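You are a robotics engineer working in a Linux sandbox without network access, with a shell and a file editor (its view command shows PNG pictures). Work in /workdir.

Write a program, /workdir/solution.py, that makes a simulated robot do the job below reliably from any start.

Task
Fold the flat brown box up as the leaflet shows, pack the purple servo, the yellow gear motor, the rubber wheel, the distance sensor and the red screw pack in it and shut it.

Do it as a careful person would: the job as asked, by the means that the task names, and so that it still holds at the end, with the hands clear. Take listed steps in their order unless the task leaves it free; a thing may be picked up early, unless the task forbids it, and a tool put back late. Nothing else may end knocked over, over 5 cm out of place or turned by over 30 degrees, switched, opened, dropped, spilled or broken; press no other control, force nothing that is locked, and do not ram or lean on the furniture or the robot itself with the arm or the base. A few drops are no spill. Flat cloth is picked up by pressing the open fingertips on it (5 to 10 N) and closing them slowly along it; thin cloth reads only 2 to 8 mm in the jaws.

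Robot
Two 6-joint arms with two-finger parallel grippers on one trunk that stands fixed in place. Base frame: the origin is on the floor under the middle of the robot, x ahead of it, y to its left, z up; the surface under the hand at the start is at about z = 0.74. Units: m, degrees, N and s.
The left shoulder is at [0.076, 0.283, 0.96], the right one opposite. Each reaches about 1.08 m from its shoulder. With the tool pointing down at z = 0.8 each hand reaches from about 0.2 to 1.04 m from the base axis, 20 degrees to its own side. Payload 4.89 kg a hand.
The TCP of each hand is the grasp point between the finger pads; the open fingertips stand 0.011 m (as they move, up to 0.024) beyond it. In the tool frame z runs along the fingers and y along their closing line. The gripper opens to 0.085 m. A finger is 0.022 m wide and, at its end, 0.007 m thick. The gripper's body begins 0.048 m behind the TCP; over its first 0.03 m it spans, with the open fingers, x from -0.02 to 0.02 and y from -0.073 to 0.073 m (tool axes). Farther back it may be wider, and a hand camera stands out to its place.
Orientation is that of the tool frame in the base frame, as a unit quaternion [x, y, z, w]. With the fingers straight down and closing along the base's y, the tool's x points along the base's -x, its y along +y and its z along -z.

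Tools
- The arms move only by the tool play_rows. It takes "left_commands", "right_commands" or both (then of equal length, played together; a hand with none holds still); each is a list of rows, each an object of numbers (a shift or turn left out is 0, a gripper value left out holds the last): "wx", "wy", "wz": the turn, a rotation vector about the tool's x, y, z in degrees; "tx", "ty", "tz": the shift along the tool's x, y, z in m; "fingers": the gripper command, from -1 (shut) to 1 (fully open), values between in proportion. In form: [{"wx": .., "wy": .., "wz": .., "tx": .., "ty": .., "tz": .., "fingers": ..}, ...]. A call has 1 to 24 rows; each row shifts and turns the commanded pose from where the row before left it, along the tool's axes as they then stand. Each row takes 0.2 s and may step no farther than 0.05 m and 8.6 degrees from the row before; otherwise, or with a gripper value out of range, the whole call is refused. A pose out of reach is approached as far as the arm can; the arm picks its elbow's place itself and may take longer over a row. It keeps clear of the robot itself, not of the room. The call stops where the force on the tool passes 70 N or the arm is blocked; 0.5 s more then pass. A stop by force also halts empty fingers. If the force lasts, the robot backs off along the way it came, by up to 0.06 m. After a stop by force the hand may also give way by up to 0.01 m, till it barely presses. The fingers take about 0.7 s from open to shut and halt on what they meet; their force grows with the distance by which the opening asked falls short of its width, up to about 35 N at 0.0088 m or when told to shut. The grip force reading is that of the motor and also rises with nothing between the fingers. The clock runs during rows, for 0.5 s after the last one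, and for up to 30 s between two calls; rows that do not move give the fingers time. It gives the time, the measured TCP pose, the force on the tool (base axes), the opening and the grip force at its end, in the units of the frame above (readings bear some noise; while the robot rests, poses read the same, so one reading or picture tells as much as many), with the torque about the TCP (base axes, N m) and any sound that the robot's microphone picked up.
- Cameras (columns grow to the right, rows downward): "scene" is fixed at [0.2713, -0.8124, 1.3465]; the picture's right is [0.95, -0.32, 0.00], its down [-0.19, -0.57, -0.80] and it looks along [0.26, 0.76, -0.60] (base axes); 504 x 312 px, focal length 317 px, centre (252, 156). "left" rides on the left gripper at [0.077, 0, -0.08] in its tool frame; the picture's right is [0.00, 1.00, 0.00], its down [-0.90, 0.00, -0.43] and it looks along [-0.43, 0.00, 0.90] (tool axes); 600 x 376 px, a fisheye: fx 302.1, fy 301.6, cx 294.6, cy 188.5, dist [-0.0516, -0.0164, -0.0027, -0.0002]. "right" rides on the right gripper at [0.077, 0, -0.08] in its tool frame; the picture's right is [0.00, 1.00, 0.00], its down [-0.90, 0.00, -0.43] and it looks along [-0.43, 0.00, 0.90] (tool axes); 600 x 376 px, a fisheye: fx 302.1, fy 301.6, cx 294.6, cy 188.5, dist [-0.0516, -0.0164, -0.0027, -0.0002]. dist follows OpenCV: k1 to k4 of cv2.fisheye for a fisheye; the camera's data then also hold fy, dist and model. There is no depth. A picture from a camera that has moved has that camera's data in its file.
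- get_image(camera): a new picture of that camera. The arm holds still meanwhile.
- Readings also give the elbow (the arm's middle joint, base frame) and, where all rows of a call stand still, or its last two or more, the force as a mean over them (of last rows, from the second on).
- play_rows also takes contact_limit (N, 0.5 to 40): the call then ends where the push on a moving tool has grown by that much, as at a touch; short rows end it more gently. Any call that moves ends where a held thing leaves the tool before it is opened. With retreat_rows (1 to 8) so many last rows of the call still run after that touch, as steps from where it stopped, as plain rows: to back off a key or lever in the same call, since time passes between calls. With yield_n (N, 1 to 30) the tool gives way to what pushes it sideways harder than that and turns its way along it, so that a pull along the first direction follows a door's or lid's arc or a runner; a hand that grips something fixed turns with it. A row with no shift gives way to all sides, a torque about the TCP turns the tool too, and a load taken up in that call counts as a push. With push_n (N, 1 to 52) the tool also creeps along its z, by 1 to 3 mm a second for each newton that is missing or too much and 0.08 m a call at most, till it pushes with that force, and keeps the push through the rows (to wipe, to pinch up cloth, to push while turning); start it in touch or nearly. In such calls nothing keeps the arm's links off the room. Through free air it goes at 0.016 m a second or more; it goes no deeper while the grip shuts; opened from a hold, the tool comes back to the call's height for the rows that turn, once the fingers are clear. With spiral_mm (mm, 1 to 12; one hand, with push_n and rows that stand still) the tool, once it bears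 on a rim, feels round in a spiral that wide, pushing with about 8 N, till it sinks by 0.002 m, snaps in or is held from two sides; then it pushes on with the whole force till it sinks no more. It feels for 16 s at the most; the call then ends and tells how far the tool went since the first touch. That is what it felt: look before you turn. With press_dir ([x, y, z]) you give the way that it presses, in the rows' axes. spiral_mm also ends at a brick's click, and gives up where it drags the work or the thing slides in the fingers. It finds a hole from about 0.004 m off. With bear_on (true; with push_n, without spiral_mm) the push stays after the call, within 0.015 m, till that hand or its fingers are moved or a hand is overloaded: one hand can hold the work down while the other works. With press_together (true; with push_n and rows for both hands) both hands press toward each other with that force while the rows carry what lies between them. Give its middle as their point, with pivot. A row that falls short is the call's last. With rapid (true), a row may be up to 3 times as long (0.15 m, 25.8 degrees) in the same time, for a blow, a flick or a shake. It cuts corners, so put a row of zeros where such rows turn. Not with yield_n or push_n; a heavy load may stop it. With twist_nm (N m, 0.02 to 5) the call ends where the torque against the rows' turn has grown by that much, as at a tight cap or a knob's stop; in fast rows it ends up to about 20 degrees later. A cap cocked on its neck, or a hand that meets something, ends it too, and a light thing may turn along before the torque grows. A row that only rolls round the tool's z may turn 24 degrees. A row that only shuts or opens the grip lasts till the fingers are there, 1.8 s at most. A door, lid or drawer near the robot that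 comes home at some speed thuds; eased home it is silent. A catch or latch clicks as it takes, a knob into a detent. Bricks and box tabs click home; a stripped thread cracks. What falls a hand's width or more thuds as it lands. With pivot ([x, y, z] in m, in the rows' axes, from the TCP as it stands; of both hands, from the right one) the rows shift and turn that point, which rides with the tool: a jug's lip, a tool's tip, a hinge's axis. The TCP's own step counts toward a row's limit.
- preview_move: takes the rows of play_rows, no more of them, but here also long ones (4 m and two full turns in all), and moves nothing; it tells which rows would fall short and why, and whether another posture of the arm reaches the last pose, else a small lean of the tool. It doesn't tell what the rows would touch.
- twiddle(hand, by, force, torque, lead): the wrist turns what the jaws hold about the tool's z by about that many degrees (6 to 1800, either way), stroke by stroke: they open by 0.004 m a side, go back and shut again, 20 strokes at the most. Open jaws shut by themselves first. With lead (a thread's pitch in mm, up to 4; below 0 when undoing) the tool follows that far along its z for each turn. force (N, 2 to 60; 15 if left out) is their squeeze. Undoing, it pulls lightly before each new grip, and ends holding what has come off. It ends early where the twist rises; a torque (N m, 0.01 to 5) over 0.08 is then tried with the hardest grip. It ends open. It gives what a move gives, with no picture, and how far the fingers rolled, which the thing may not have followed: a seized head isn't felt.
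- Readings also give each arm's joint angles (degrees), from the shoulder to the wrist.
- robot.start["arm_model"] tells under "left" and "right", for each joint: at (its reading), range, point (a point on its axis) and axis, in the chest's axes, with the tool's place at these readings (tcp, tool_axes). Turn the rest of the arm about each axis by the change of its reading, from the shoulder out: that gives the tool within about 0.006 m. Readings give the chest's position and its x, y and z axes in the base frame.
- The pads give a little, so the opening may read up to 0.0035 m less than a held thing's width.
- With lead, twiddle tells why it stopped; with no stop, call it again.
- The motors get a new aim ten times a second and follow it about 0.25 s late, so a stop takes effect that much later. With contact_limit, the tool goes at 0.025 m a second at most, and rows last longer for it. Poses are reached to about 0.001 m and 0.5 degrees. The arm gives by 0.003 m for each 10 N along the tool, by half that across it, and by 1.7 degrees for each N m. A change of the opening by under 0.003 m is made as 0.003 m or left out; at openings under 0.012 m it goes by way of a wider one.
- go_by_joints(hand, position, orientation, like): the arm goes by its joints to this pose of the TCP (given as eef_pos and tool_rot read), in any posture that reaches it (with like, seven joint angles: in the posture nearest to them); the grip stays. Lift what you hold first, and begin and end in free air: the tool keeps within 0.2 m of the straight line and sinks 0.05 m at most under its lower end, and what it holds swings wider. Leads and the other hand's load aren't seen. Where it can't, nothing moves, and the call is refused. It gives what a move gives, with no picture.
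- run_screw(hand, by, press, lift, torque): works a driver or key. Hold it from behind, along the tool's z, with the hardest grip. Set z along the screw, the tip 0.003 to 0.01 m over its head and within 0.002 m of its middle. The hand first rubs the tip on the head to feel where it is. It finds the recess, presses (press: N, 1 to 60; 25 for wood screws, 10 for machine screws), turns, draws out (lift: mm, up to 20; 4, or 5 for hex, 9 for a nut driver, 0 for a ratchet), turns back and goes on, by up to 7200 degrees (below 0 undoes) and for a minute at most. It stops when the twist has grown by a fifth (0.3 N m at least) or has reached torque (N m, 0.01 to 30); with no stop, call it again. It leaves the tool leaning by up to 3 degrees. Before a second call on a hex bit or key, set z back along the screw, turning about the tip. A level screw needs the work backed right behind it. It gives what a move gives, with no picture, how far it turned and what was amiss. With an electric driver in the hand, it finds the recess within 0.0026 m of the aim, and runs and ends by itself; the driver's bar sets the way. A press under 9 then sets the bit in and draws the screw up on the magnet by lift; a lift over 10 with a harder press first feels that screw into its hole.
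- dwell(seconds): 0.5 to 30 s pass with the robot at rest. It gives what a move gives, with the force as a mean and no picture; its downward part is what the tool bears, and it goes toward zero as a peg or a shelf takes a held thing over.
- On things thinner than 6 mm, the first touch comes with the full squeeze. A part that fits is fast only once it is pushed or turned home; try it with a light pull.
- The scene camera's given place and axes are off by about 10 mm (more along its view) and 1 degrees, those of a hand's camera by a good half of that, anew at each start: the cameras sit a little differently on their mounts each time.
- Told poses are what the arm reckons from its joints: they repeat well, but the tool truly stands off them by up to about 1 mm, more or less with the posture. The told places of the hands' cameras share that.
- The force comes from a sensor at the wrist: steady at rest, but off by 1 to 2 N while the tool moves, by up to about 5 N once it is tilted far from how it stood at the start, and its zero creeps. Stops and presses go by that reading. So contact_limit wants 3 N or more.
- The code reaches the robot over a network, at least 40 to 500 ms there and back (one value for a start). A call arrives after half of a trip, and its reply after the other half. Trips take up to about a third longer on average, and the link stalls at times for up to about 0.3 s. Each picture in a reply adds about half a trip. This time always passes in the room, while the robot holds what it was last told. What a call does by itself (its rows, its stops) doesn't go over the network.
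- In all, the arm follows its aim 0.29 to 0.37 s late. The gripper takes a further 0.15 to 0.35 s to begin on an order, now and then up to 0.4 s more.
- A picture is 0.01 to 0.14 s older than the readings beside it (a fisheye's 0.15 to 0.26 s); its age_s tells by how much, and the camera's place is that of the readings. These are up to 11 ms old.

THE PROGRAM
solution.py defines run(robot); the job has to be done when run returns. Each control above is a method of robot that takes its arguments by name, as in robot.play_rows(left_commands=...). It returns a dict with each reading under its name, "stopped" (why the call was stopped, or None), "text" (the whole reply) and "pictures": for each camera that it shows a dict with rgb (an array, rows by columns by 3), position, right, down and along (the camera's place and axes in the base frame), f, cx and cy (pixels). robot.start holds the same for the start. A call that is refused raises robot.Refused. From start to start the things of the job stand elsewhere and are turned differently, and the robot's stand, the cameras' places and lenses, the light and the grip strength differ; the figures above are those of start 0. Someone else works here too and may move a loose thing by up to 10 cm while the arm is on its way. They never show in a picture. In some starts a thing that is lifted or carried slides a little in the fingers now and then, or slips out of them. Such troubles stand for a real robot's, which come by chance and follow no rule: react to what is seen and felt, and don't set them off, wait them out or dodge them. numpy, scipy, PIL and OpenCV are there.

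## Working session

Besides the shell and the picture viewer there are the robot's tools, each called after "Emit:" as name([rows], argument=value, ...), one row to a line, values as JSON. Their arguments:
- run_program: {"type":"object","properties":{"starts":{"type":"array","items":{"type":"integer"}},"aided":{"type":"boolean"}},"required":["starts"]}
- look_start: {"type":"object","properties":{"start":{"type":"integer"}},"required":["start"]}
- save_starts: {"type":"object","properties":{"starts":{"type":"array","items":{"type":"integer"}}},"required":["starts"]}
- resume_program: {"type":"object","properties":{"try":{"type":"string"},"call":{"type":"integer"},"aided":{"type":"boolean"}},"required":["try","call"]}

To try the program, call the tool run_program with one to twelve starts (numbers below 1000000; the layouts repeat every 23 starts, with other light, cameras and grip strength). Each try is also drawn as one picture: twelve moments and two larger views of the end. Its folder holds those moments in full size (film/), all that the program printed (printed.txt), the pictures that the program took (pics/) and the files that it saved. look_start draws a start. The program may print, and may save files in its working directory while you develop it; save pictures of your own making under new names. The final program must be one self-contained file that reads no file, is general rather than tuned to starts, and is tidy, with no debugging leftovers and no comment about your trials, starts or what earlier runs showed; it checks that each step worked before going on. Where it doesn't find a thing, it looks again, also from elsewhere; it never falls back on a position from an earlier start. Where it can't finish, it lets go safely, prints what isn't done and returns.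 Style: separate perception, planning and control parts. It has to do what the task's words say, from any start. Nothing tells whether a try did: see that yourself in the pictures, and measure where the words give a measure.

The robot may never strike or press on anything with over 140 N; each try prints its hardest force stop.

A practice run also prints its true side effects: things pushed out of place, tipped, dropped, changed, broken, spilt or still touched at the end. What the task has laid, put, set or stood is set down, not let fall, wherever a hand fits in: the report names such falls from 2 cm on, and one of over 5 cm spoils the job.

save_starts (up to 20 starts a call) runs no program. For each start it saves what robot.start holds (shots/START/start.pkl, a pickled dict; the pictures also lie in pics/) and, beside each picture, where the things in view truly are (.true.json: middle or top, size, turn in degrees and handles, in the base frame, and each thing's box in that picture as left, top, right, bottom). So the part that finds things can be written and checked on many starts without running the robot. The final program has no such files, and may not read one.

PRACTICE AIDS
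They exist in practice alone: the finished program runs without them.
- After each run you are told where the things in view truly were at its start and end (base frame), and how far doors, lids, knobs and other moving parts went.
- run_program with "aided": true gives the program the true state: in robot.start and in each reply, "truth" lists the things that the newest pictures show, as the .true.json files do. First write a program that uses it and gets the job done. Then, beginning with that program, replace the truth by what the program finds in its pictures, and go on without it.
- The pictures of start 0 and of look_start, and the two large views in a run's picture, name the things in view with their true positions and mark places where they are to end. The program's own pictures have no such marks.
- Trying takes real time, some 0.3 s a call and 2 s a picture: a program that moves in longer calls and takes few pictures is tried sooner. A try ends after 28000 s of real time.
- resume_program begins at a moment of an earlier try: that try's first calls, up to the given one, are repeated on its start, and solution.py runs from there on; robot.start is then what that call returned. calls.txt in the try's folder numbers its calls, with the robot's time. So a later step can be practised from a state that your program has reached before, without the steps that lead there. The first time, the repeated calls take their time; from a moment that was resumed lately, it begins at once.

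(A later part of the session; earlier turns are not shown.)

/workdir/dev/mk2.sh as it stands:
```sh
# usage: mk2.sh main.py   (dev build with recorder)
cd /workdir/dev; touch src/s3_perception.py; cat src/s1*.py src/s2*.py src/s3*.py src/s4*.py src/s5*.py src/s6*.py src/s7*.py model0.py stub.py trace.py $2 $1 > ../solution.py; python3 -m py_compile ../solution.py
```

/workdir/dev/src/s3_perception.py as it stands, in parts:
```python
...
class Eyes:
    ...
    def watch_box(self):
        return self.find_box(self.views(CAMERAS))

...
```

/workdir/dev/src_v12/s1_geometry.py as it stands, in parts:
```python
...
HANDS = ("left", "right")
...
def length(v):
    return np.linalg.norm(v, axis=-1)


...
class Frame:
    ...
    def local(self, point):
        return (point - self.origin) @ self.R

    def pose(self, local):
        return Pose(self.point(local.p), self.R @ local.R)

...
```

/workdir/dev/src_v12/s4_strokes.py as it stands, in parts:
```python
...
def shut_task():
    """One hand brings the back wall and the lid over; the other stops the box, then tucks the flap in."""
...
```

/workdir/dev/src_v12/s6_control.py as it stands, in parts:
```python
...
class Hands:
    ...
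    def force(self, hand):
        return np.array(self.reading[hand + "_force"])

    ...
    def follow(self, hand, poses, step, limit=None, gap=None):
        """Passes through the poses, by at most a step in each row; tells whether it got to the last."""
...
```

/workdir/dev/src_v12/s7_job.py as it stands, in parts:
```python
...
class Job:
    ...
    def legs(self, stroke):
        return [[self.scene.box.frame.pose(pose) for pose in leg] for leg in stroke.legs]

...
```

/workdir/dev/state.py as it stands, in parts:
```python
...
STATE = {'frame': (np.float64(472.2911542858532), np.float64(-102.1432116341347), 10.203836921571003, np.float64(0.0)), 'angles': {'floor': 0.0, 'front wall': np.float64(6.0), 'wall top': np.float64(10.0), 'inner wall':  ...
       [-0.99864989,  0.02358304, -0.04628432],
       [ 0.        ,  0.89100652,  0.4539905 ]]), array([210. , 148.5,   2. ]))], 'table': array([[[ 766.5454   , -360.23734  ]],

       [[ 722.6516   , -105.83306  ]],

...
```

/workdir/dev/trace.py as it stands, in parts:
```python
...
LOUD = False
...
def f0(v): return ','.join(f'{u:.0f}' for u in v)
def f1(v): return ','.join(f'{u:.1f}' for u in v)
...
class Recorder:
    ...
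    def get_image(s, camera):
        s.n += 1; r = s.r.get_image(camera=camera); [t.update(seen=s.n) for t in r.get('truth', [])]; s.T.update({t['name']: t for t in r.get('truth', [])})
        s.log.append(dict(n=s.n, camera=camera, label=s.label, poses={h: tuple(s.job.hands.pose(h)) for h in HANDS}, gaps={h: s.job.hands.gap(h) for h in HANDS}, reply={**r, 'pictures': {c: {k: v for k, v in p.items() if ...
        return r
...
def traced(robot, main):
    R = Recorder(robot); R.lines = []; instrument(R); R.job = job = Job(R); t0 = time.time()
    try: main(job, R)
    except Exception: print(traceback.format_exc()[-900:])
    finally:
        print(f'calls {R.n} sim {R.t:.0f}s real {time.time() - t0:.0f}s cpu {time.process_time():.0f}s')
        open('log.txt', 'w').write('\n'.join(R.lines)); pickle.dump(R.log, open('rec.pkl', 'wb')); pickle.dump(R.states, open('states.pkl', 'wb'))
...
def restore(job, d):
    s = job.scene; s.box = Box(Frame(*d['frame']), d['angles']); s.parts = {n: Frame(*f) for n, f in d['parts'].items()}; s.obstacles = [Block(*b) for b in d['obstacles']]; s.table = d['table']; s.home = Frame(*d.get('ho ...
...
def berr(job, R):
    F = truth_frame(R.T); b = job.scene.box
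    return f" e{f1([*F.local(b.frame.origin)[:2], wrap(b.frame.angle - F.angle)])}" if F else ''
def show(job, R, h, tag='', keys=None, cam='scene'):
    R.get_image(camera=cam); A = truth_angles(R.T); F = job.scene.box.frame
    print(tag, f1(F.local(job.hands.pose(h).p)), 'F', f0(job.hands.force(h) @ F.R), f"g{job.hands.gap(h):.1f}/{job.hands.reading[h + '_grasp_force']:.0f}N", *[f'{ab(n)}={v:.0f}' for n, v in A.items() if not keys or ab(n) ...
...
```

```bash
cd /workdir/dev; cat lg; cat trace.py
```

```text
#!/bin/sh
awk -v a=$2 -v b=$3 -v w=${4:-64} '{n=$1; sub("#","",n); if ((n+0>=a && n+0<=b)) print substr($0,1,w)}' /workdir/runs/$1*/log.txt
# dev: recording and logging
import pickle, time, traceback
LOUD = False
np.set_printoptions(suppress=True, linewidth=200, precision=1)
def f0(v): return ','.join(f'{u:.0f}' for u in v)
def f1(v): return ','.join(f'{u:.1f}' for u in v)
def ab(n): return ''.join(w[0] for w in n.split())
class Recorder:
    def __init__(s, robot): s.r = robot; s.start = {'arm_model': ARM_MODEL, **robot.start}; s.Refused = robot.Refused; s.n = 0; s.log = []; s.label = ''; s.states = {}; s.T = {}; s.t = 0; s.job = None
    def play_rows(s, **kw):
        s.n += 1; r = s.r.play_rows(**kw); s.t = r['t']
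        h = 'left' if 'left_commands' in kw else 'right'; b = s.job.scene.box
        F = b.frame if b else Frame(0, 0, 0); x = [l[:260] for l in r['text'].split('\n') if not l.startswith(('t:', 'left', 'right', 'chest', 'stops so', 'truth'))]
        line = f"  {s.n} {h[0]} {len(kw[h + '_commands'])}r{'P' if 'push_n' in kw else ''} {f1(F.local(tip_pose(r, h).p))} F {f0(np.array(r[h + '_force']) @ F.R)} g{r[h + '_finger_gap'] * 1000:.1f} {' '.join(x)}"
        s.lines.append(line)
        if r["stopped"] and "changed by as" not in r["stopped"] and "held thing left" not in r["stopped"]: print(line[:50], r["stopped"][18:90])
        return r
    def get_image(s, camera):
        s.n += 1; r = s.r.get_image(camera=camera); [t.update(seen=s.n) for t in r.get('truth', [])]; s.T.update({t['name']: t for t in r.get('truth', [])})
        s.log.append(dict(n=s.n, camera=camera, label=s.label, poses={h: tuple(s.job.hands.pose(h)) for h in HANDS}, gaps={h: s.job.hands.gap(h) for h in HANDS}, reply={**r, 'pictures': {c: {k: v for k, v in p.items() if k != 'rgb'} for c, p in r['pictures'].items()}}))
        return r
    def note(s, text, loud=True):
        s.lines.append(text)
        if loud: print(text)
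def wrap_method(cls, name, after):
    old = getattr(cls, name)
    def new(self, *a, **k):
        r = old(self, *a, **k); after(self, r, *a, **k); return r
    setattr(cls, name, new)
def instrument(R):
    def plan(job, r, task, failed):
        R.label = ab(list(task.outcome)[-1]); h, st, aid = r; e = aid.legs[0][0]
        R.note(f" plan {R.label} {h[0]} at {f0(st.legs[0][0].p)} z{f1(st.legs[0][0].R[:, 2])} aid {f0(e.p[:2])} z{f1(e.R[:, 2])}", False)
    wrap_method(Job, 'plan', plan)
    def check(job, ok, task, slack):
        b = job.scene.box; A = truth_angles(R.T); R.states[R.n] = snapshot(job)
        R.note(f"#{R.n} {R.t:.0f}s {'' if ok else 'BAD '}" + ' '.join(f"{ab(n)}={b.angles[n]:.0f}" + (f"/{A[n]:.0f}" if n in A else '') for n in (['front wall', 'wall top', 'inner wall'] if 'wall top' in task.outcome else task.outcome)) + berr(job, R), LOUD or not ok)
    wrap_method(Job, 'check', check)
    def survey(job, r):
        s = job.scene; R.states[R.n] = snapshot(job); t = R.T.get('box leaflet')
        R.note(f"#{R.n} {R.t:.0f}s @{f0(s.box.frame.origin[:2])},{wrap(s.box.frame.angle):.0f}{berr(job, R)} leaf " + (f0(s.obstacles[0].centre - (leaflet_block(truth_part(t)).centre if t else 0)) if s.obstacles else 'NONE') + ('' if t else ' notruth') + ' ' + ' '.join(n.split()[-1][:3] + ' ' + ('NONE' if n not in s.parts else f0(perr(n, s.parts[n], R.T[n])) if n in R.T else '') for n in PARTS))
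    wrap_method(Job, 'survey', survey)
    wrap_method(Eyes, 'find_all', lambda e, ok, v: ok or R.note(f'#{R.n} not all: box {bool(e.scene.box)} leaf {len(e.scene.obstacles)} parts {len(e.scene.parts)}'))
    def find_box(e, d, v):
        F = truth_frame(R.T); bad = F and F.apart(e.scene.box.frame, 150) > 5
        R.note(f'#{R.n} box moved {d:.0f}{berr(R.job, R)}', d > 12 or bool(bad))
    wrap_method(Eyes, 'find_box', find_box)
    def watch_part(e, ok, n, h, like):
        E = perr(n, e.scene.parts[n], R.T[n]) if ok and n in R.T else [0]
        R.note(f'#{R.n} see {n} ' + (f1(E) if ok else 'NONE'), not ok or np.abs(E).max() > 5)
    wrap_method(Eyes, 'watch_part', watch_part)
    wrap_method(Job, 'drag', lambda job, r, hand, st, shift: R.note(f"#{R.n} drag {hand} {f0(shift)}"))
    def place(job, r, name, hand, grasp, slot):
        F = truth_frame(R.T) or job.scene.box.frame; t = R.T.get(name); R.states[R.n] = snapshot(job)
        R.note(f"#{R.n} {R.t:.0f}s {name.split()[-1]} {hand[0]} " + (f"off {f0(F.local(np.array(t['centre']) * 1000)[:2] - slot[:2])} z{t['foot_top_z'][0] * 1000 - TABLE:.0f} yaw {wrap(t['yaw'] - F.angle - slot[2]):.0f} tilt {t['tilt']}" if t else f0(F.local(job.scene.parts[name].origin)[:2] - slot[:2])), LOUD)
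    wrap_method(Job, 'place', place)
    wrap_method(Hands, 'lever', lambda H, sl, *a: sl and R.note(f'#{R.n} slip'))
    old = Trouble.__init__
    Trouble.__init__ = lambda s, *a: (old(s, *a), R.note(f"#{R.n} TROUBLE {a[0]}"))[0]
def traced(robot, main):
    R = Recorder(robot); R.lines = []; instrument(R); R.job = job = Job(R); t0 = time.time()
    try: main(job, R)
    except Exception: print(traceback.format_exc()[-900:])
    finally:
        print(f'calls {R.n} sim {R.t:.0f}s real {time.time() - t0:.0f}s cpu {time.process_time():.0f}s')
        open('log.txt', 'w').write('\n'.join(R.lines)); pickle.dump(R.log, open('rec.pkl', 'wb')); pickle.dump(R.states, open('states.pkl', 'wb'))
def snapshot(job):
    s = job.scene; fr = lambda F: (*F.origin[:2], F.angle, F.origin[2] - TABLE)
    return dict(frame=fr(s.box.frame), angles=dict(s.box.angles), parts={n: fr(F) for n, F in s.parts.items()}, obstacles=[tuple(b) for b in s.obstacles], table=s.table, home=fr(s.home), rig=tuple(job.eyes.rig))
def restore(job, d):
    s = job.scene; s.box = Box(Frame(*d['frame']), d['angles']); s.parts = {n: Frame(*f) for n, f in d['parts'].items()}; s.obstacles = [Block(*b) for b in d['obstacles']]; s.table = d['table']; s.home = Frame(*d.get('home', d['frame'])); job.eyes.rig = Rig(*d['rig'])
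def perr(n, F, t):
    G = truth_part(t); a = wrap(F.angle - G.angle); return [*G.local(F.origin)[:2], 0 if 'wheel' in n else (a + 90) % 180 - 90 if n[0] in 'dr' else a]
def berr(job, R):
    F = truth_frame(R.T); b = job.scene.box
    return f" e{f1([*F.local(b.frame.origin)[:2], wrap(b.frame.angle - F.angle)])}" if F else ''
def show(job, R, h, tag='', keys=None, cam='scene'):
    R.get_image(camera=cam); A = truth_angles(R.T); F = job.scene.box.frame
    print(tag, f1(F.local(job.hands.pose(h).p)), 'F', f0(job.hands.force(h) @ F.R), f"g{job.hands.gap(h):.1f}/{job.hands.reading[h + '_grasp_force']:.0f}N", *[f'{ab(n)}={v:.0f}' for n, v in A.items() if not keys or ab(n) in keys.split()])
_instr = instrument
def instrument(R):
    _instr(R)
    def slide(job, r, name, hand, st):
        t = R.T.get(name); R.note(f"#{R.n} slide {name} {hand} z{f1(st.legs[0][0].R[:, 2])} by {length(st.legs[1][0].p - st.legs[0][0].p):.0f} now " + (f"{f0(np.array(t['centre']) * 1000)} yaw {t['yaw']} tilt {t['tilt']}" if t else ''))
    wrap_method(Job, 'slide', slide)
```

```bash
cd /workdir/dev; ./lg 081_start364 464 492 150; echo ...; ./lg 081_start364 575 640 150;  grep -E '^ plan|^#' ../runs/081_start364/log.txt | cut -c1-200 | head -70 | grep -v 'box moved'
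```

```text
  464 l 9r -0.2,-0.2,129.6 F 0,2,-2 g0.0 
  465 r 5r -24.1,-352.1,129.4 F -4,-3,1 g0.0 
#468 box moved 3 e0.6,-0.5,-0.2
  469 l 4r 0.2,0.7,62.0 F 1,2,-2 g0.0 
  470 l 7r 0.5,0.3,13.6 F 0,2,-2 g0.0 
  471 l 10rP 0.9,-0.2,8.0 F -10,3,45 g0.0 
  472 l 4rP 0.9,-0.2,8.0 F 1,1,45 g0.0 
  473 r 4r -25.5,-352.9,62.8 F -4,-3,1 g0.0 
  474 r 6r -25.2,-353.3,28.1 F -4,-3,1 g0.0 
  475 r 24r -25.9,-208.5,124.0 F -3,-4,1 g0.0 
  476 r 24r -26.5,-107.2,58.5 F -4,-5,1 g0.0 
  477 r 3r -26.2,-90.9,60.2 F -5,-5,3 g0.0 
  478 r 19r -26.6,-237.4,47.2 F -4,-2,1 g0.0 
  479 r 5r -27.0,-237.4,130.1 F -3,-3,1 g0.0 
  480 l 4r -3.3,0.1,14.1 F 0,2,-2 g0.0 
  481 l 6r -3.5,0.4,130.0 F 1,2,-2 g0.0 
#484 box moved 2 e0.9,0.1,-0.4
#484 952s bw=32/-0 l=30/29 e0.9,0.1,-0.4
  485 l 13r 21.4,225.7,129.6 F 1,-0,-0 g0.0 
  486 r 24r 76.9,-450.9,304.1 F -1,-1,-1 g0.0 
  487 r 4r 91.4,-480.7,328.8 F -1,-1,-1 g0.0 
  488 l 1r 21.5,225.7,129.6 F 1,0,0 g60.9 
#489 see purple servo -0.8,-0.8,-1.0
  490 l 4r 19.4,224.9,61.5 F 1,0,0 g60.9 
  491 l 9r 19.7,224.9,3.5 F 1,0,1 g60.9 
  492 l 1r 19.6,224.9,3.6 F 1,0,1 g36.0 
...
  575 l 16r -19.6,121.5,130.4 F 1,2,-2 g42.8 
  576 r 10r -0.2,-238.3,130.5 F -3,-2,2 g30.9 
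  577 r 1r -0.2,-238.4,130.4 F -3,-2,2 g0.0 
  578 l 1r -19.8,121.3,130.4 F 2,2,-2 g0.0 
#581 box moved 4 e0.7,0.4,0.1
  582 l 4r -20.8,121.3,61.7 F 2,2,-2 g0.0 
  583 l 3r -20.3,121.1,46.7 F 1,3,-1 g0.0 
  584 l 5r -20.6,98.3,37.8 F 2,3,-2 g0.0 
  585 r 4r -0.5,-237.3,61.5 F -3,-2,1 g0.0 
  586 r 5r -0.5,-237.5,31.7 F -3,-3,2 g0.0 
  587 r 24r 0.3,-102.9,37.5 F -3,-1,-0 g0.0 
  588 r 19r 3.8,-105.3,45.8 F -1,0,-1 g0.0 stopped in row 5 (right hand): the force on the tool changed by as much as was asked; the commanded pose no
#588 TROUBLE the right hand is blocked
  589 l 11r -19.0,119.8,129.3 F 2,2,-2 g0.0 
  590 l 2r -18.0,119.5,130.2 F 1,2,-2 g0.0 
  591 r 24r -1.6,-237.9,62.5 F -4,-2,2 g0.0 
  592 r 7r 0.7,-240.9,131.5 F -3,-2,1 g0.0 
  594 l 17r -68.7,258.2,329.8 F 1,-0,-0 g0.0 
  595 r 11r 75.9,-323.3,330.5 F 0,0,-1 g0.0 
  598 l 6r 88.5,215.8,329.6 F 1,0,0 g0.0 
  599 r 6r 178.7,-153.7,328.7 F -1,-0,-0 g0.0 
#601 box moved 24 e1.3,0.5,0.1
  602 l 15r -21.8,122.0,130.4 F 1,2,-1 g0.0 
  603 r 15r 0.5,-237.7,130.1 F -3,-1,1 g0.0 
#606 box moved 2 e0.6,1.1,0.4
  607 l 4r -20.0,121.5,62.2 F 2,2,-1 g0.0 
  608 l 3r -19.9,121.7,46.8 F 2,2,-1 g0.0 
  609 l 5r -19.9,99.0,37.8 F 2,3,-2 g0.0 
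  610 r 4r -0.2,-238.2,62.0 F -4,-2,1 g0.0 
  611 r 5r 0.1,-238.4,32.2 F -3,-2,2 g0.0 
  612 r 24r -0.0,-102.8,37.7 F -3,-1,-1 g0.0 
  613 r 19r 4.2,-106.4,47.2 F -2,-1,-0 g0.0 stopped in row 6 (right hand): the force on the tool changed by as much as was asked; the commanded pose n
#613 TROUBLE the right hand is blocked
  614 l 11r -19.8,122.0,129.5 F 2,1,-2 g0.0 
  615 l 2r -19.7,122.1,129.6 F 1,2,-2 g0.0 
  616 r 24r -1.3,-238.5,51.4 F -4,-2,1 g0.0 
  617 r 8r -1.4,-238.5,129.9 F -4,-1,1 g0.0 
  619 l 16r -47.6,253.8,331.5 F 1,-0,-0 g0.0 
  620 r 12r 49.8,-337.5,329.9 F -1,0,-2 g0.0 
  623 l 6r 102.8,197.5,330.0 F 1,0,-0 g0.0 
  624 r 6r 165.4,-176.2,329.4 F -1,0,-1 g0.0 
#626 box moved 30 e1.7,1.0,-0.1
  627 l 15r -19.6,121.0,130.0 F 2,1,-1 g0.0 
  628 r 12r 20.0,-235.7,131.0 F -2,-2,2 g0.0 
#631 box moved 2 e0.4,1.2,0.2
  632 l 4r -20.1,122.2,62.4 F 2,2,-1 g0.0 
  633 l 3r -20.3,122.4,47.0 F 2,2,-1 g0.0 
  634 l 5r -19.7,98.9,38.3 F 2,2,-1 g0.0 
  635 r 4r 19.0,-235.5,62.2 F -2,-2,2 g0.0 
  636 r 5r 19.2,-235.6,29.7 F -3,-1,1 g0.0 
  637 r 24r 19.2,-103.4,34.5 F -1,-1,-0 g0.0 
  638 r 19r 21.6,-108.7,43.7 F -0,-1,-0 g0.0 stopped in row 6 (right hand): the force on the tool changed by as much as was asked; the commanded pose 
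#638 TROUBLE the right hand is blocked
  639 l 11r -16.5,121.6,128.9 F 2,2,-2 g0.0 
  640 l 2r -16.4,121.8,129.9 F 2,2,-2 g0.0 
#33 57s @396,-164,-14 e0.5,-0.5,0.0 leaf -2,7,0 ser 1,-0,-1 mot -0,0,-2 whe -1,1,0 sen -1,-2,0 pac -1,-0,0
 plan ns l at -158,-25,9 z-0.0,-0.3,-0.9 aid 25,-25 z-0.4,0.0,-0.9
#48 slip
#54 cut ns 4/12
#62 125s BAD ns=40/40 e1.3,-0.6,-0.0
 plan ns r at -158,-25,7 z0.0,0.0,-1.0 aid 50,-25 z-0.3,-0.3,-0.9
#83 171s ns=85/84 e0.3,-0.5,0.1
#98 drag left -25,0,0
 plan fs r at 158,0,9 z-0.0,0.3,-0.9 aid -25,30 z0.3,-0.3,-0.9
#114 cut fs 4/12
#122 237s BAD fs=34/36 e-0.2,-0.4,-0.4
 plan fs r at 158,0,9 z-0.0,0.3,-0.9 aid -25,30 z0.3,-0.3,-0.9
#141 271s fs=82/83 e-0.3,-0.1,-0.4
 plan ffe l at 148,88,13 z0.2,-0.2,-1.0 aid 0,0 z0.0,0.4,-0.9
#160 305s ffe=79/78 e0.4,-1.3,-0.2
 plan nfe l at -147,86,13 z-0.2,-0.2,-1.0 aid 0,-50 z-0.3,0.3,-0.9
#171 cut nfe 14/17
#179 341s nfe=55/54 e0.6,-0.9,-0.1
 plan fbe r at 147,-90,13 z0.0,0.3,-1.0 aid 0,0 z-0.0,-0.4,-0.9
#198 380s fbe=53/54 e0.7,-0.6,-0.3
 plan nbe r at -148,-88,13 z-0.3,-0.0,-1.0 aid 0,30 z-0.3,-0.3,-0.9
#209 cut nbe 9/17
#217 418s nbe=51/8 e-0.2,-0.6,-0.0
 plan wt l at -12,214,9 z0.3,0.0,-0.9 aid 0,30 z0.0,0.4,-0.9
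#240 461s fw=0/0 wt=79/56 iw=0/3 e-0.0,-0.7,0.1
 plan fw l at 0,202,7 z0.0,0.0,-1.0 aid 0,0 z-0.3,0.3,-0.9
#264 503s fw=45/46 e0.8,-1.2,0.0
 plan nfe l at -0,117,65 z0.3,-0.8,-0.6 aid 0,-25 z-0.3,0.3,-0.9
#295 555s fw=85/90 wt=86/81 iw=90/98 e0.8,-1.0,-0.0
 plan fbe r at 81,-123,13 z0.0,0.3,-1.0 aid 0,-25 z0.3,-0.3,-0.9
#307 cut fbe 16/17
#315 597s fbe=84/83 e0.5,-0.8,-0.0
 plan nbe r at -118,-124,13 z-0.3,-0.0,-1.0 aid 25,30 z-0.0,-0.4,-0.9
#334 634s nbe=90/88 e0.9,-0.9,-0.1
 plan fw r at 144,-270,9 z-0.0,0.3,-0.9 aid 25,-230 z-0.0,-0.4,-0.9
#351 cut fw 11/12
#359 684s BAD fw=79/81 e1.1,0.2,0.0
 plan fw r at 144,-270,9 z-0.0,0.3,-0.9 aid 25,-230 z-0.0,-0.4,-0.9
```

```bash
cd /workdir/dev; ls ../runs/081_start364/pics | awk -F_ '$1>=460 && $1<=605' | grep png | tr '\n' ' '
```

```text
476_scene.png 477_left.png 478_right.png 482_scene.png 483_left.png 484_right.png 497_scene.png 498_left.png 499_right.png 502_scene.png 503_left.png 504_right.png 518_scene.png 519_left.png 520_right.png 525_left.png 531_scene.png 532_left.png 533_right.png 539_left.png 544_right.png 551_scene.png 552_left.png 553_right.png 559_right.png 563_left.png 569_scene.png 570_left.png 571_right.png 577_left.png 580_left.png 586_scene.png 587_left.png 588_right.png 594_left.png 597_left.png 603_scene.png 604_left.png 605_right.png 
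```

```bash
cd /workdir/dev; cat mont.py | head -20; P=../runs/081_start364/pics; ls $P | awk -F_ '$1>=586 && $1<=640' | grep png | tr '\n' ' '; python3 mont.py 3 1 n $P/482_scene.png $P/483_left.png $P/484_right.png $P/586_scene.png $P/587_left.png $P/588_right.png
```

```text
import sys
from PIL import Image, ImageDraw
def mont(files, out, cols=3, scale=1.0, rot=False):
    ims=[Image.open(f).convert('RGB') for f in files]
    if rot: ims=[i.rotate(180) for i in ims]
    ims=[i.resize((int(i.width*scale),int(i.height*scale)),Image.LANCZOS) for i in ims]
    w=max(i.width for i in ims);h=max(i.height for i in ims)
    W=Image.new('RGB',(w*min(cols,len(ims)),h*((len(ims)+cols-1)//cols)))
    for k,i in enumerate(ims):
        W.paste(i,((k%cols)*w,(k//cols)*h)); ImageDraw.Draw(W).text(((k%cols)*w+3,(k//cols)*h+3),files[k].split('/')[-1],fill=(255,255,0))
    W.save(out)
if __name__=='__main__':
    mont(sys.argv[4:], '/tmp/m.png', int(sys.argv[1]), float(sys.argv[2]), sys.argv[3]=='r')
586_scene.png 587_left.png 588_right.png 594_left.png 597_left.png 603_scene.png 604_left.png 605_right.png 610_left.png 615_scene.png 616_left.png 617_right.png 629_scene.png 632_left.png 633_right.png 636_left.png 637_right.png 640_scene.png 
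```

View /tmp/m.png

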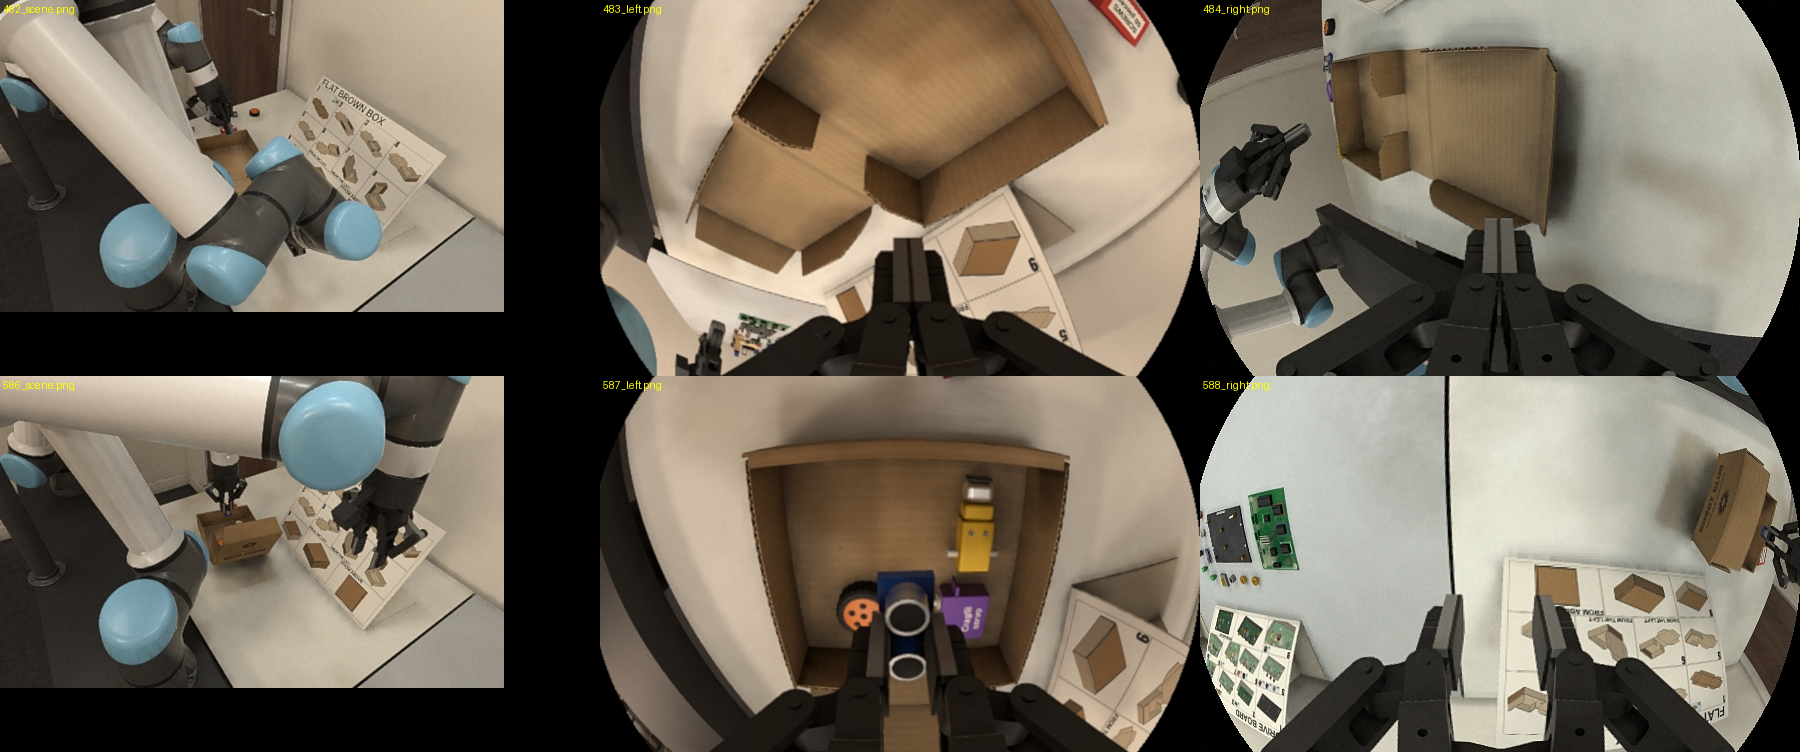

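```bash
cd /workdir/dev; P=../runs/081_start364/pics; ls $P | awk -F_ '$1>=615' | grep png | tr '\n' ' '; python3 mont.py 3 1 n $P/615_scene.png $P/616_left.png $P/617_right.png $P/629_scene.png $P/636_left.png $P/637_right.png; tail -12 ../runs/081_start364/printed.txt | cut -c1-400
```

```text
615_scene.png 616_left.png 617_right.png 629_scene.png 632_left.png 633_right.png 636_left.png 637_right.png 640_scene.png 641_left.png 642_right.png 654_scene.png 657_left.png 658_right.png 661_left.png 662_right.png 665_scene.png 666_left.png 667_right.png 679_scene.png 682_left.png 683_right.png 686_left.png 687_right.png 691_scene.png 692_left.png 693_right.png 700_scene.png 701_left.png 702_right.png 706_scene.png 707_left.png 708_right.png 720_scene.png 723_left.png 724_right.png 727_left.png 728_right.png #588 TROUBLE the right hand is blocked
#601 box moved 24 e1.3,0.5,0.1
#613 TROUBLE the right hand is blocked
#626 box moved 30 e1.7,1.0,-0.1
#638 TROUBLE the right hand is blocked
#651 box moved 17 e0.5,0.8,-0.0
#666 drag left 25,0,0
#679 TROUBLE the right hand is blocked
#692 box moved 13 e0.0,0.8,-0.2
#692 TROUBLE the right hand is blocked
Not done, as the right hand is blocked: shut the lid
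calls 694 sim 1503s real 1631s cpu 273s
```

View /tmp/m.png

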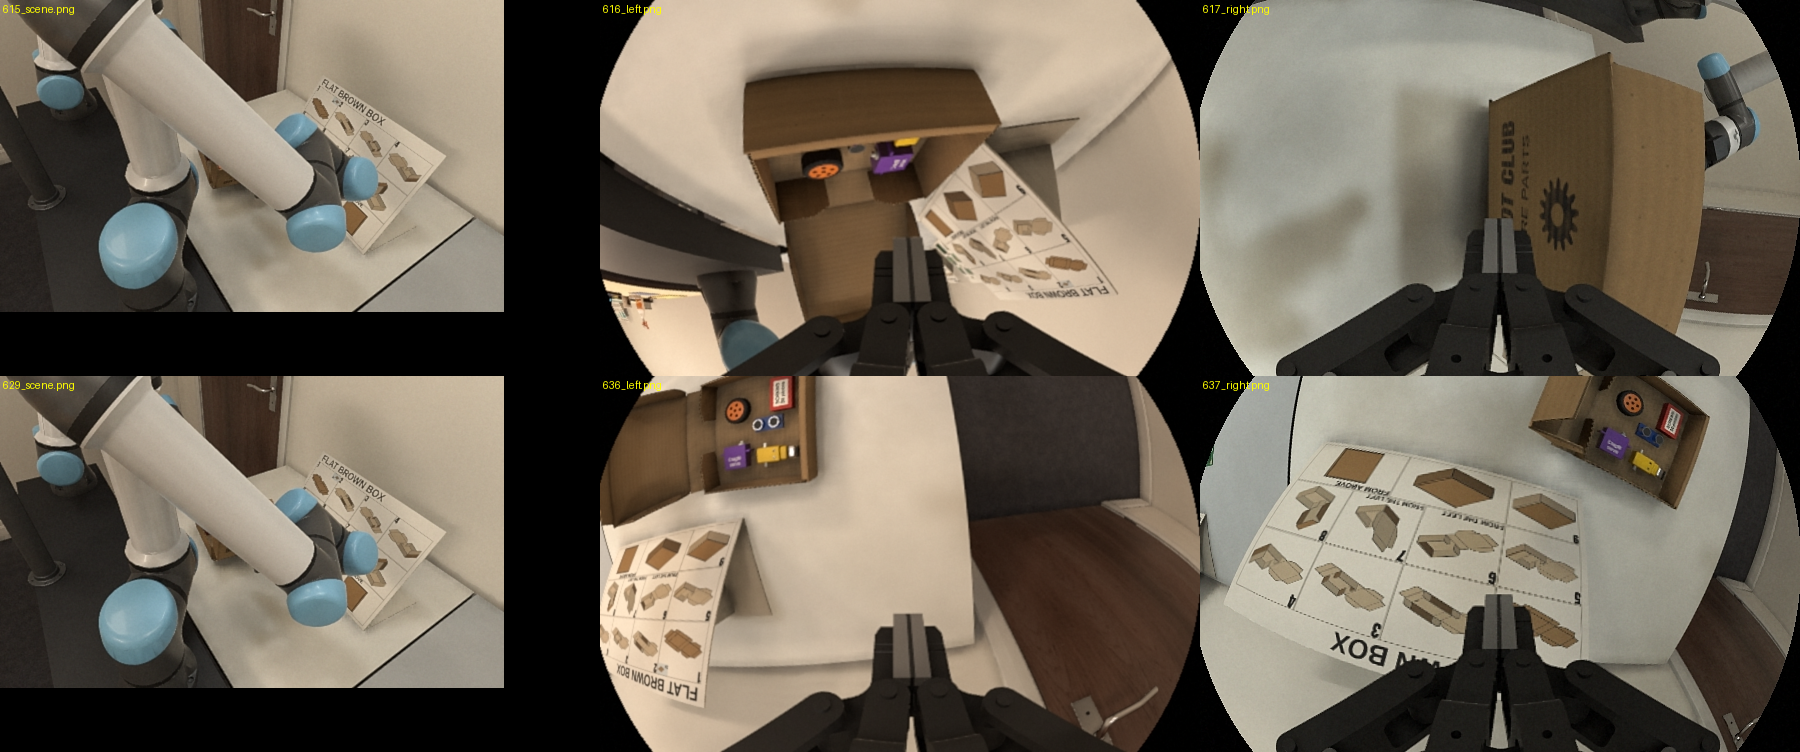

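```bash
cd /workdir/dev; cat st.py; cat m_x.py; sed -n '572,590p' ../runs/081_start364/calls.txt | cut -c1-150; ./lg 081_start363 540 600 130 | grep -A22 'plan' | head -50
```

```text
import sys, pickle, numpy as np
# usage: st.py RUN CALL  -> state.py
np.set_printoptions(threshold=10**6, precision=8)
S = pickle.load(open(f'/workdir/runs/{sys.argv[1]}/states.pkl', 'rb')); n = max(k for k in S if k <= int(sys.argv[2])); print('state', n, sorted(S))
open('state.py', 'w').write('from numpy import array, float32\nSTATE = ' + repr(S[n]) + '\n')
def main(job, R):
    global LOUD; LOUD = True
    restore(job, STATE)
    job.fold_front()
def run(robot): traced(robot, main)
572 1129.7 s play_rows
573 1131.7 s play_rows
574 1131.8 s get_image
575 1135.9 s play_rows
576 1138.7 s play_rows
577 1140.2 s play_rows
578 1141.8 s play_rows
579 1141.9 s get_image
580 1142.0 s get_image
581 1142.2 s get_image
582 1144.1 s play_rows
583 1145.6 s play_rows
584 1147.6 s play_rows
585 1149.1 s play_rows
586 1151.3 s play_rows
587 1159.0 s play_rows
588 1160.6 s play_rows
589 1165.9 s play_rows
590 1167.0 s play_rows
```

```bash
cd /workdir/dev; export OMP_NUM_THREADS=1; python3 st.py 081_start364 574; cat > m_x.py <<'EOF'
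def main(job, R):
    global LOUD; LOUD = True
    restore(job, STATE)
    task = shut_task(); H = job.hands
    hand = 'right'
    stroke = min(task.strokes, key=lambda s: length(s.legs[0][0].p - [0, -238, 32]) + 30 * length(s.legs[0][0].R[:, 2] - [-.3, .7, -.6]) + 50 * np.abs(job.scene.box.frame.R @ s.legs[0][0].R - H.pose(hand).R).max())
    job.eyes.watch_box()
    way = job.legs(stroke)[1]
    for k, p in enumerate(way[:12]):
        ok = H.follow(hand, [p], 8.0, 25)
        show(job, R, hand, f'{k} {ok} left F {f0(H.force("left") @ job.scene.box.frame.R)} {f1(job.scene.box.frame.local(H.pose("left").p))}', 'bw l fbe nbe fs ns fw')
        if not ok: break
    print(berr(job, R))
    for c in HANDS: R.get_image(camera=c)
def run(robot): traced(robot, main)
EOF
sh mk2.sh m_x.py state.py
```

```text
state 574 [33, 62, 83, 122, 141, 160, 179, 198, 217, 240, 264, 295, 315, 334, 359, 379, 418, 442, 463, 484, 503, 523, 541, 558, 574]
```

Emit:
resume_program(try="081_start364", call=586, aided=true)

```text
start 364: the program ran to its end; ended at 1172 s after 25 calls; force stops 0; side effects: spares front is still touched; spares lid is still touched; picture: runs/082_start364/film.png
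truly, at the start (base frame, m): flat brown box middle [0.395, -0.163, 0.741], turned 166.0 degrees; purple servo middle [0.494, 0.146, 0.75], turned 19.0 degrees; flat brown box inside top [0.395, -0.164, 0.743], turned 166.0 degrees; yellow gear motor middle [0.368, 0.157, 0.749], turned -20.0 degrees; rubber wheel middle [0.646, 0.122, 0.749], turned -114.0 degrees; distance sensor middle [0.566, 0.162, 0.749], turned 142.0 degrees; red screw pack middle [0.5, 0.071, 0.749], turned -171.0 degrees; box leaflet middle [0.637, -0.346, 0.873], turned -95.0 degrees; flat brown box left side middle [0.505, -0.189, 0.741], turned to -0.0 degrees (shut 90.0, open 0.0); flat brown box left front ear middle [0.532, -0.08, 0.741], turned to -0.0 degrees (shut 90.0, open 0.0); flat brown box left back ear middle [0.479, -0.299, 0.741], turned to 0.0 degrees (shut 90.0, open 0.0); door lever middle [0.922, 0.411, 1.021], turned to -0.0 degrees (shut 0.0, open 40.0); flat brown box front wall middle [0.422, -0.053, 0.741], turned to -0.0 degrees (shut 90.0, open 0.0); flat brown box wall top middle [0.429, -0.024, 0.741], turned to -0.0 degrees (shut 90.0, open 0.0); flat brown box back wall middle [0.369, -0.273, 0.741], turned to -0.0 degrees (shut 90.0, open 0.0); flat brown box inner wall middle [0.436, 0.005, 0.741], turned to -0.0 degrees (shut 90.0, open 0.0)
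truly, at the end (base frame, m): flat brown box wall top middle [0.439, 0.023, 0.795], turned to 82.5 degrees (shut 90.0, open 0.0); flat brown box front wall middle [0.439, 0.026, 0.768], turned to 89.9 degrees (shut 90.0, open 0.0); flat brown box back wall middle [0.415, -0.147, 0.768], turned to 86.4 degrees (shut 90.0, open 0.0); flat brown box lid middle [0.422, -0.097, 0.857], turned to 43.9 degrees (shut 90.0, open 0.0); flat brown box left lid wing middle [0.505, -0.09, 0.846], turned to 91.0 degrees (shut 90.0, open 0.0); flat brown box right lid wing middle [0.339, -0.067, 0.846], turned to 78.3 degrees (shut 90.0, open 0.0); flat brown box right side middle [0.341, -0.048, 0.768], turned to 88.9 degrees (shut 90.0, open 0.0); flat brown box lid flap middle [0.432, -0.023, 0.919], turned to 48.1 degrees (shut 90.0, open 0.0); box leaflet middle [0.637, -0.346, 0.873], turned -95.0 degrees
truly, parts that move: flat brown box left side turns from 90 (shut) to 0 (open) degrees: -0 at the start, -0 to 161.1 on the way, 88.8 at the end; flat brown box left front ear turns from 90 (shut) to 0 (open) degrees: -0 at the start, -76 to 145.9 on the way, 89.6 at the end; flat brown box left back ear turns from 90 (shut) to 0 (open) degrees: 0 at the start, -76 to 160 on the way, 83.6 at the end; door lever turns from 0 (shut) to 40 (open) degrees: -0 at the start, -0 to -0 on the way, -0 at the end; flat brown box front wall turns from 90 (shut) to 0 (open) degrees: -0 at the start, -0.1 to 90.5 on the way, 89.9 at the end; flat brown box wall top turns from 90 (shut) to 0 (open) degrees: -0 at the start, -0 to 118.4 on the way, 82.5 at the end; flat brown box back wall turns from 90 (shut) to 0 (open) degrees: -0 at the start, -0.2 to 86.6 on the way, 86.4 at the end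; flat brown box inner wall turns from 90 (shut) to 0 (open) degrees: -0 at the start, -0 to 109.3 on the way, 97.1 at the end
0 True left F 2,3,-2 -19.7,98.5,37.7 0.7,-162.9,18.5 F -3,-2,2 g0.0/26N fw=90 l=28 ns=91 fw=91 bw=32 nbe=88
1 True left F 1,3,-2 -19.7,98.4,37.7 0.7,-129.2,7.8 F -3,-2,2 g0.0/26N fw=90 l=32 ns=91 fw=91 bw=42 nbe=88
2 True left F 2,2,-2 -19.7,98.4,37.7 1.2,-124.3,18.3 F -3,-2,0 g0.0/26N fw=90 l=34 ns=91 fw=91 bw=50 nbe=88
3 True left F 2,3,-2 -19.7,98.5,37.7 1.1,-117.3,26.2 F -3,-2,1 g0.0/26N fw=90 l=36 ns=91 fw=91 bw=57 nbe=88
4 True left F 1,4,-2 -19.8,98.6,37.7 1.5,-109.2,32.3 F -2,-2,-1 g0.0/26N fw=90 l=34 ns=91 fw=91 bw=71 nbe=88
5 True left F 2,4,-2 -19.9,98.8,37.7 1.1,-101.8,37.5 F -2,-2,-2 g0.0/26N fw=90 l=35 ns=91 fw=91 bw=83 nbe=88
6 True left F 2,3,-2 -19.7,98.6,37.8 1.6,-103.5,39.3 F -2,-1,-0 g0.0/26N fw=90 l=44 ns=91 fw=91 bw=84 nbe=88
7 True left F -0,8,-1 -20.3,100.2,38.5 3.3,-105.3,46.0 F -2,-8,13 g0.0/26N fw=90 l=44 ns=91 fw=91 bw=85 nbe=88
8 True left F -0,13,0 -20.9,101.9,38.7 5.4,-107.5,53.9 F 0,-19,29 g0.0/26N fw=90 l=44 ns=90 fw=91 bw=86 nbe=88
9 False left F 1,5,-1 -20.1,103.5,38.0 6.5,-107.7,57.9 F -2,-0,1 g0.0/26N fw=90 l=44 ns=89 fw=91 bw=86 nbe=88
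 e-3.0,-8.3,-5.5
calls 25 sim 1171s real 27s cpu 1s
```

```bash
cd /workdir/dev; P=../runs/082_start364/pics; ls $P | grep png | tail -5; python3 mont.py 2 1.3 n $(ls $P/*.png | tail -2) $(ls ../runs/082_start364/film/*.png | tail -1)
```

```text
661_scene.png
663_scene.png
665_scene.png
666_left.png
667_right.png
```

View /tmp/m.png

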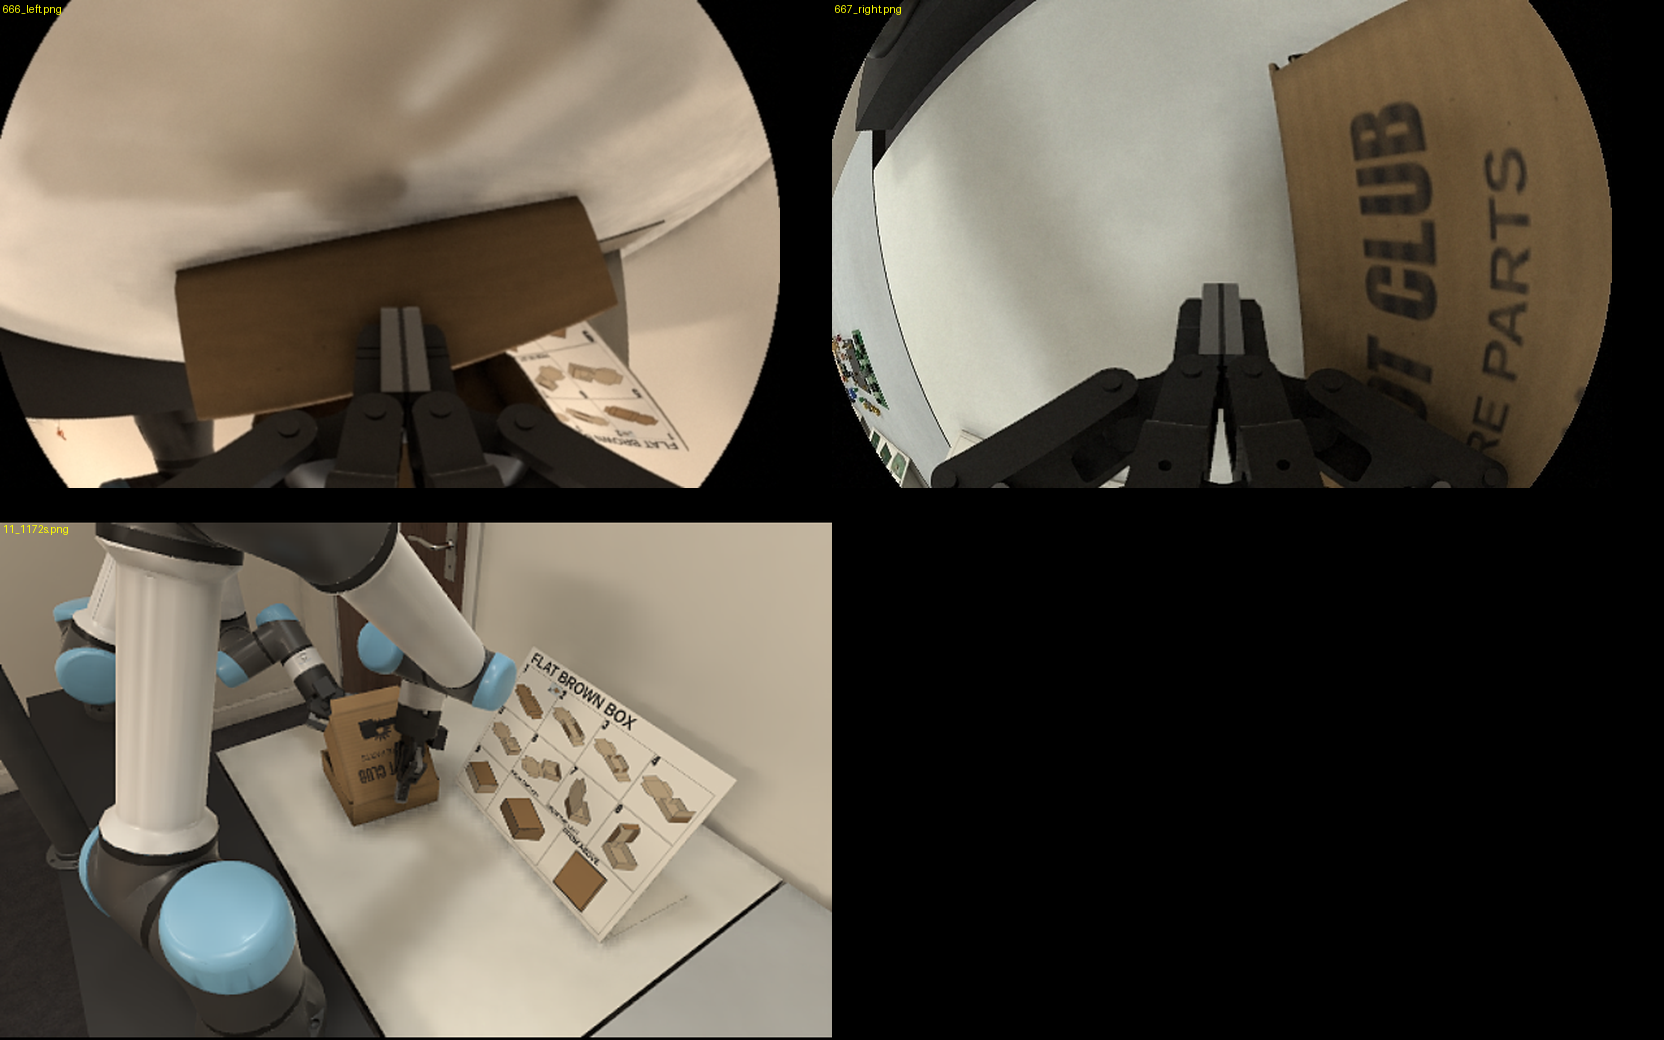

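```bash
cd /workdir/runs; for r in 08[01]_start*; do echo -n "$r "; grep -E '^#[0-9]+ [0-9]+s (BAD )?(fw=[0-9/]+ e|nw=|fbe=8|nbe=8|fbe=9|nbe=9)' $r/log.txt | awk '$1!=""{n=$1; sub("#","",n); if (n+0>280) printf "%s ", ($3=="BAD"? "B:"$4:$3)}'; tail -3 $r/printed.txt | grep -oE 'Not done.*|folded, packed' | cut -c1-40; done
```

```text
080_start347 Not done, as the arms have no room for i
080_start348 fw=36/38 fbe=89/89 nbe=91/91 B:fw=25/26 fw=91/92 nw=87/89 folded, packed
080_start349 fbe=89/88 nbe=89/88 fw=87/89 B:nw=36/38 nw=91/90 folded, packed
080_start350 fw=41/43 fbe=88/88 nbe=89/88 fw=89/88 nw=86/88 folded, packed
080_start351 fw=35/42 fbe=90/90 nbe=89/87 fw=89/89 B:nw=66/62 nw=93/92 folded, packed
080_start352 fbe=89/89 nbe=90/90 fw=86/89 nw=89/88 folded, packed
080_start353 fbe=88/88 nbe=89/90 fw=89/89 nw=89/88 folded, packed
080_start354 B:fbe=81/79 fbe=90/90 nbe=90/90 fw=86/89 B:nw=46/49 nw=91/90 folded, packed
080_start355 fbe=88/86 nbe=89/11 fw=87/89 nw=85/88 folded, packed
080_start356 fbe=88/88 nbe=89/88 fw=87/89 nw=87/89 folded, packed
080_start357 fbe=88/90 nbe=87/87 B:fw=77/79 fw=88/90 nw=85/87 folded, packed
080_start359 fbe=89/89 nbe=91/91 fw=88/90 B:nw=73/75 nw=90/92 folded, packed
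081_start347 fbe=90/91 nbe=91/90 B:fw=52/55 fw=90/92 nw=88/92 folded, packed
081_start358 fw=37/39 fbe=89/88 nbe=90/90 B:fw=71/73 fw=89/90 B:nw=49/48 nw=92/90 folded, packed
081_start360 fw=45/45 fbe=90/90 nbe=89/88 fw=88/88 nw=89/88 folded, packed
081_start361 fw=44/47 fbe=90/90 nbe=89/88 B:fw=29/29 fw=89/91 B:nw=35/35 nw=92/91 folded, packed
081_start362 fw=39/41 fbe=88/89 nbe=89/91 B:fw=60/62 fw=90/92 nw=87/88 folded, packed
081_start363 fbe=90/91 nbe=90/90 fw=87/88 B:nw=59/63 nw=88/92 folded, packed
081_start364 fbe=84/83 nbe=90/88 B:fw=79/81 fw=89/91 nw=85/87 Not done, as the right hand is blocked: 
081_start365 fw=47/49 fbe=89/87 nbe=90/90 B:fw=35/36 fw=89/91 nw=88/87 folded, packed
081_start366 fbe=89/89 nbe=90/89 B:fw=32/30 fw=89/91 nw=86/89 folded, packed
081_start367 fw=46/46 fbe=90/88 nbe=89/88 B:fw=44/47 fw=89/91 B:nw=81/81 nw=89/91 Not done, as the arms have no room for i
081_start368 fbe=89/89 nbe=90/91 fw=91/90 nw=91/89 folded, packed
081_start369 fw=38/47 fbe=85/84 Not done, as the arms find no free way: 
```

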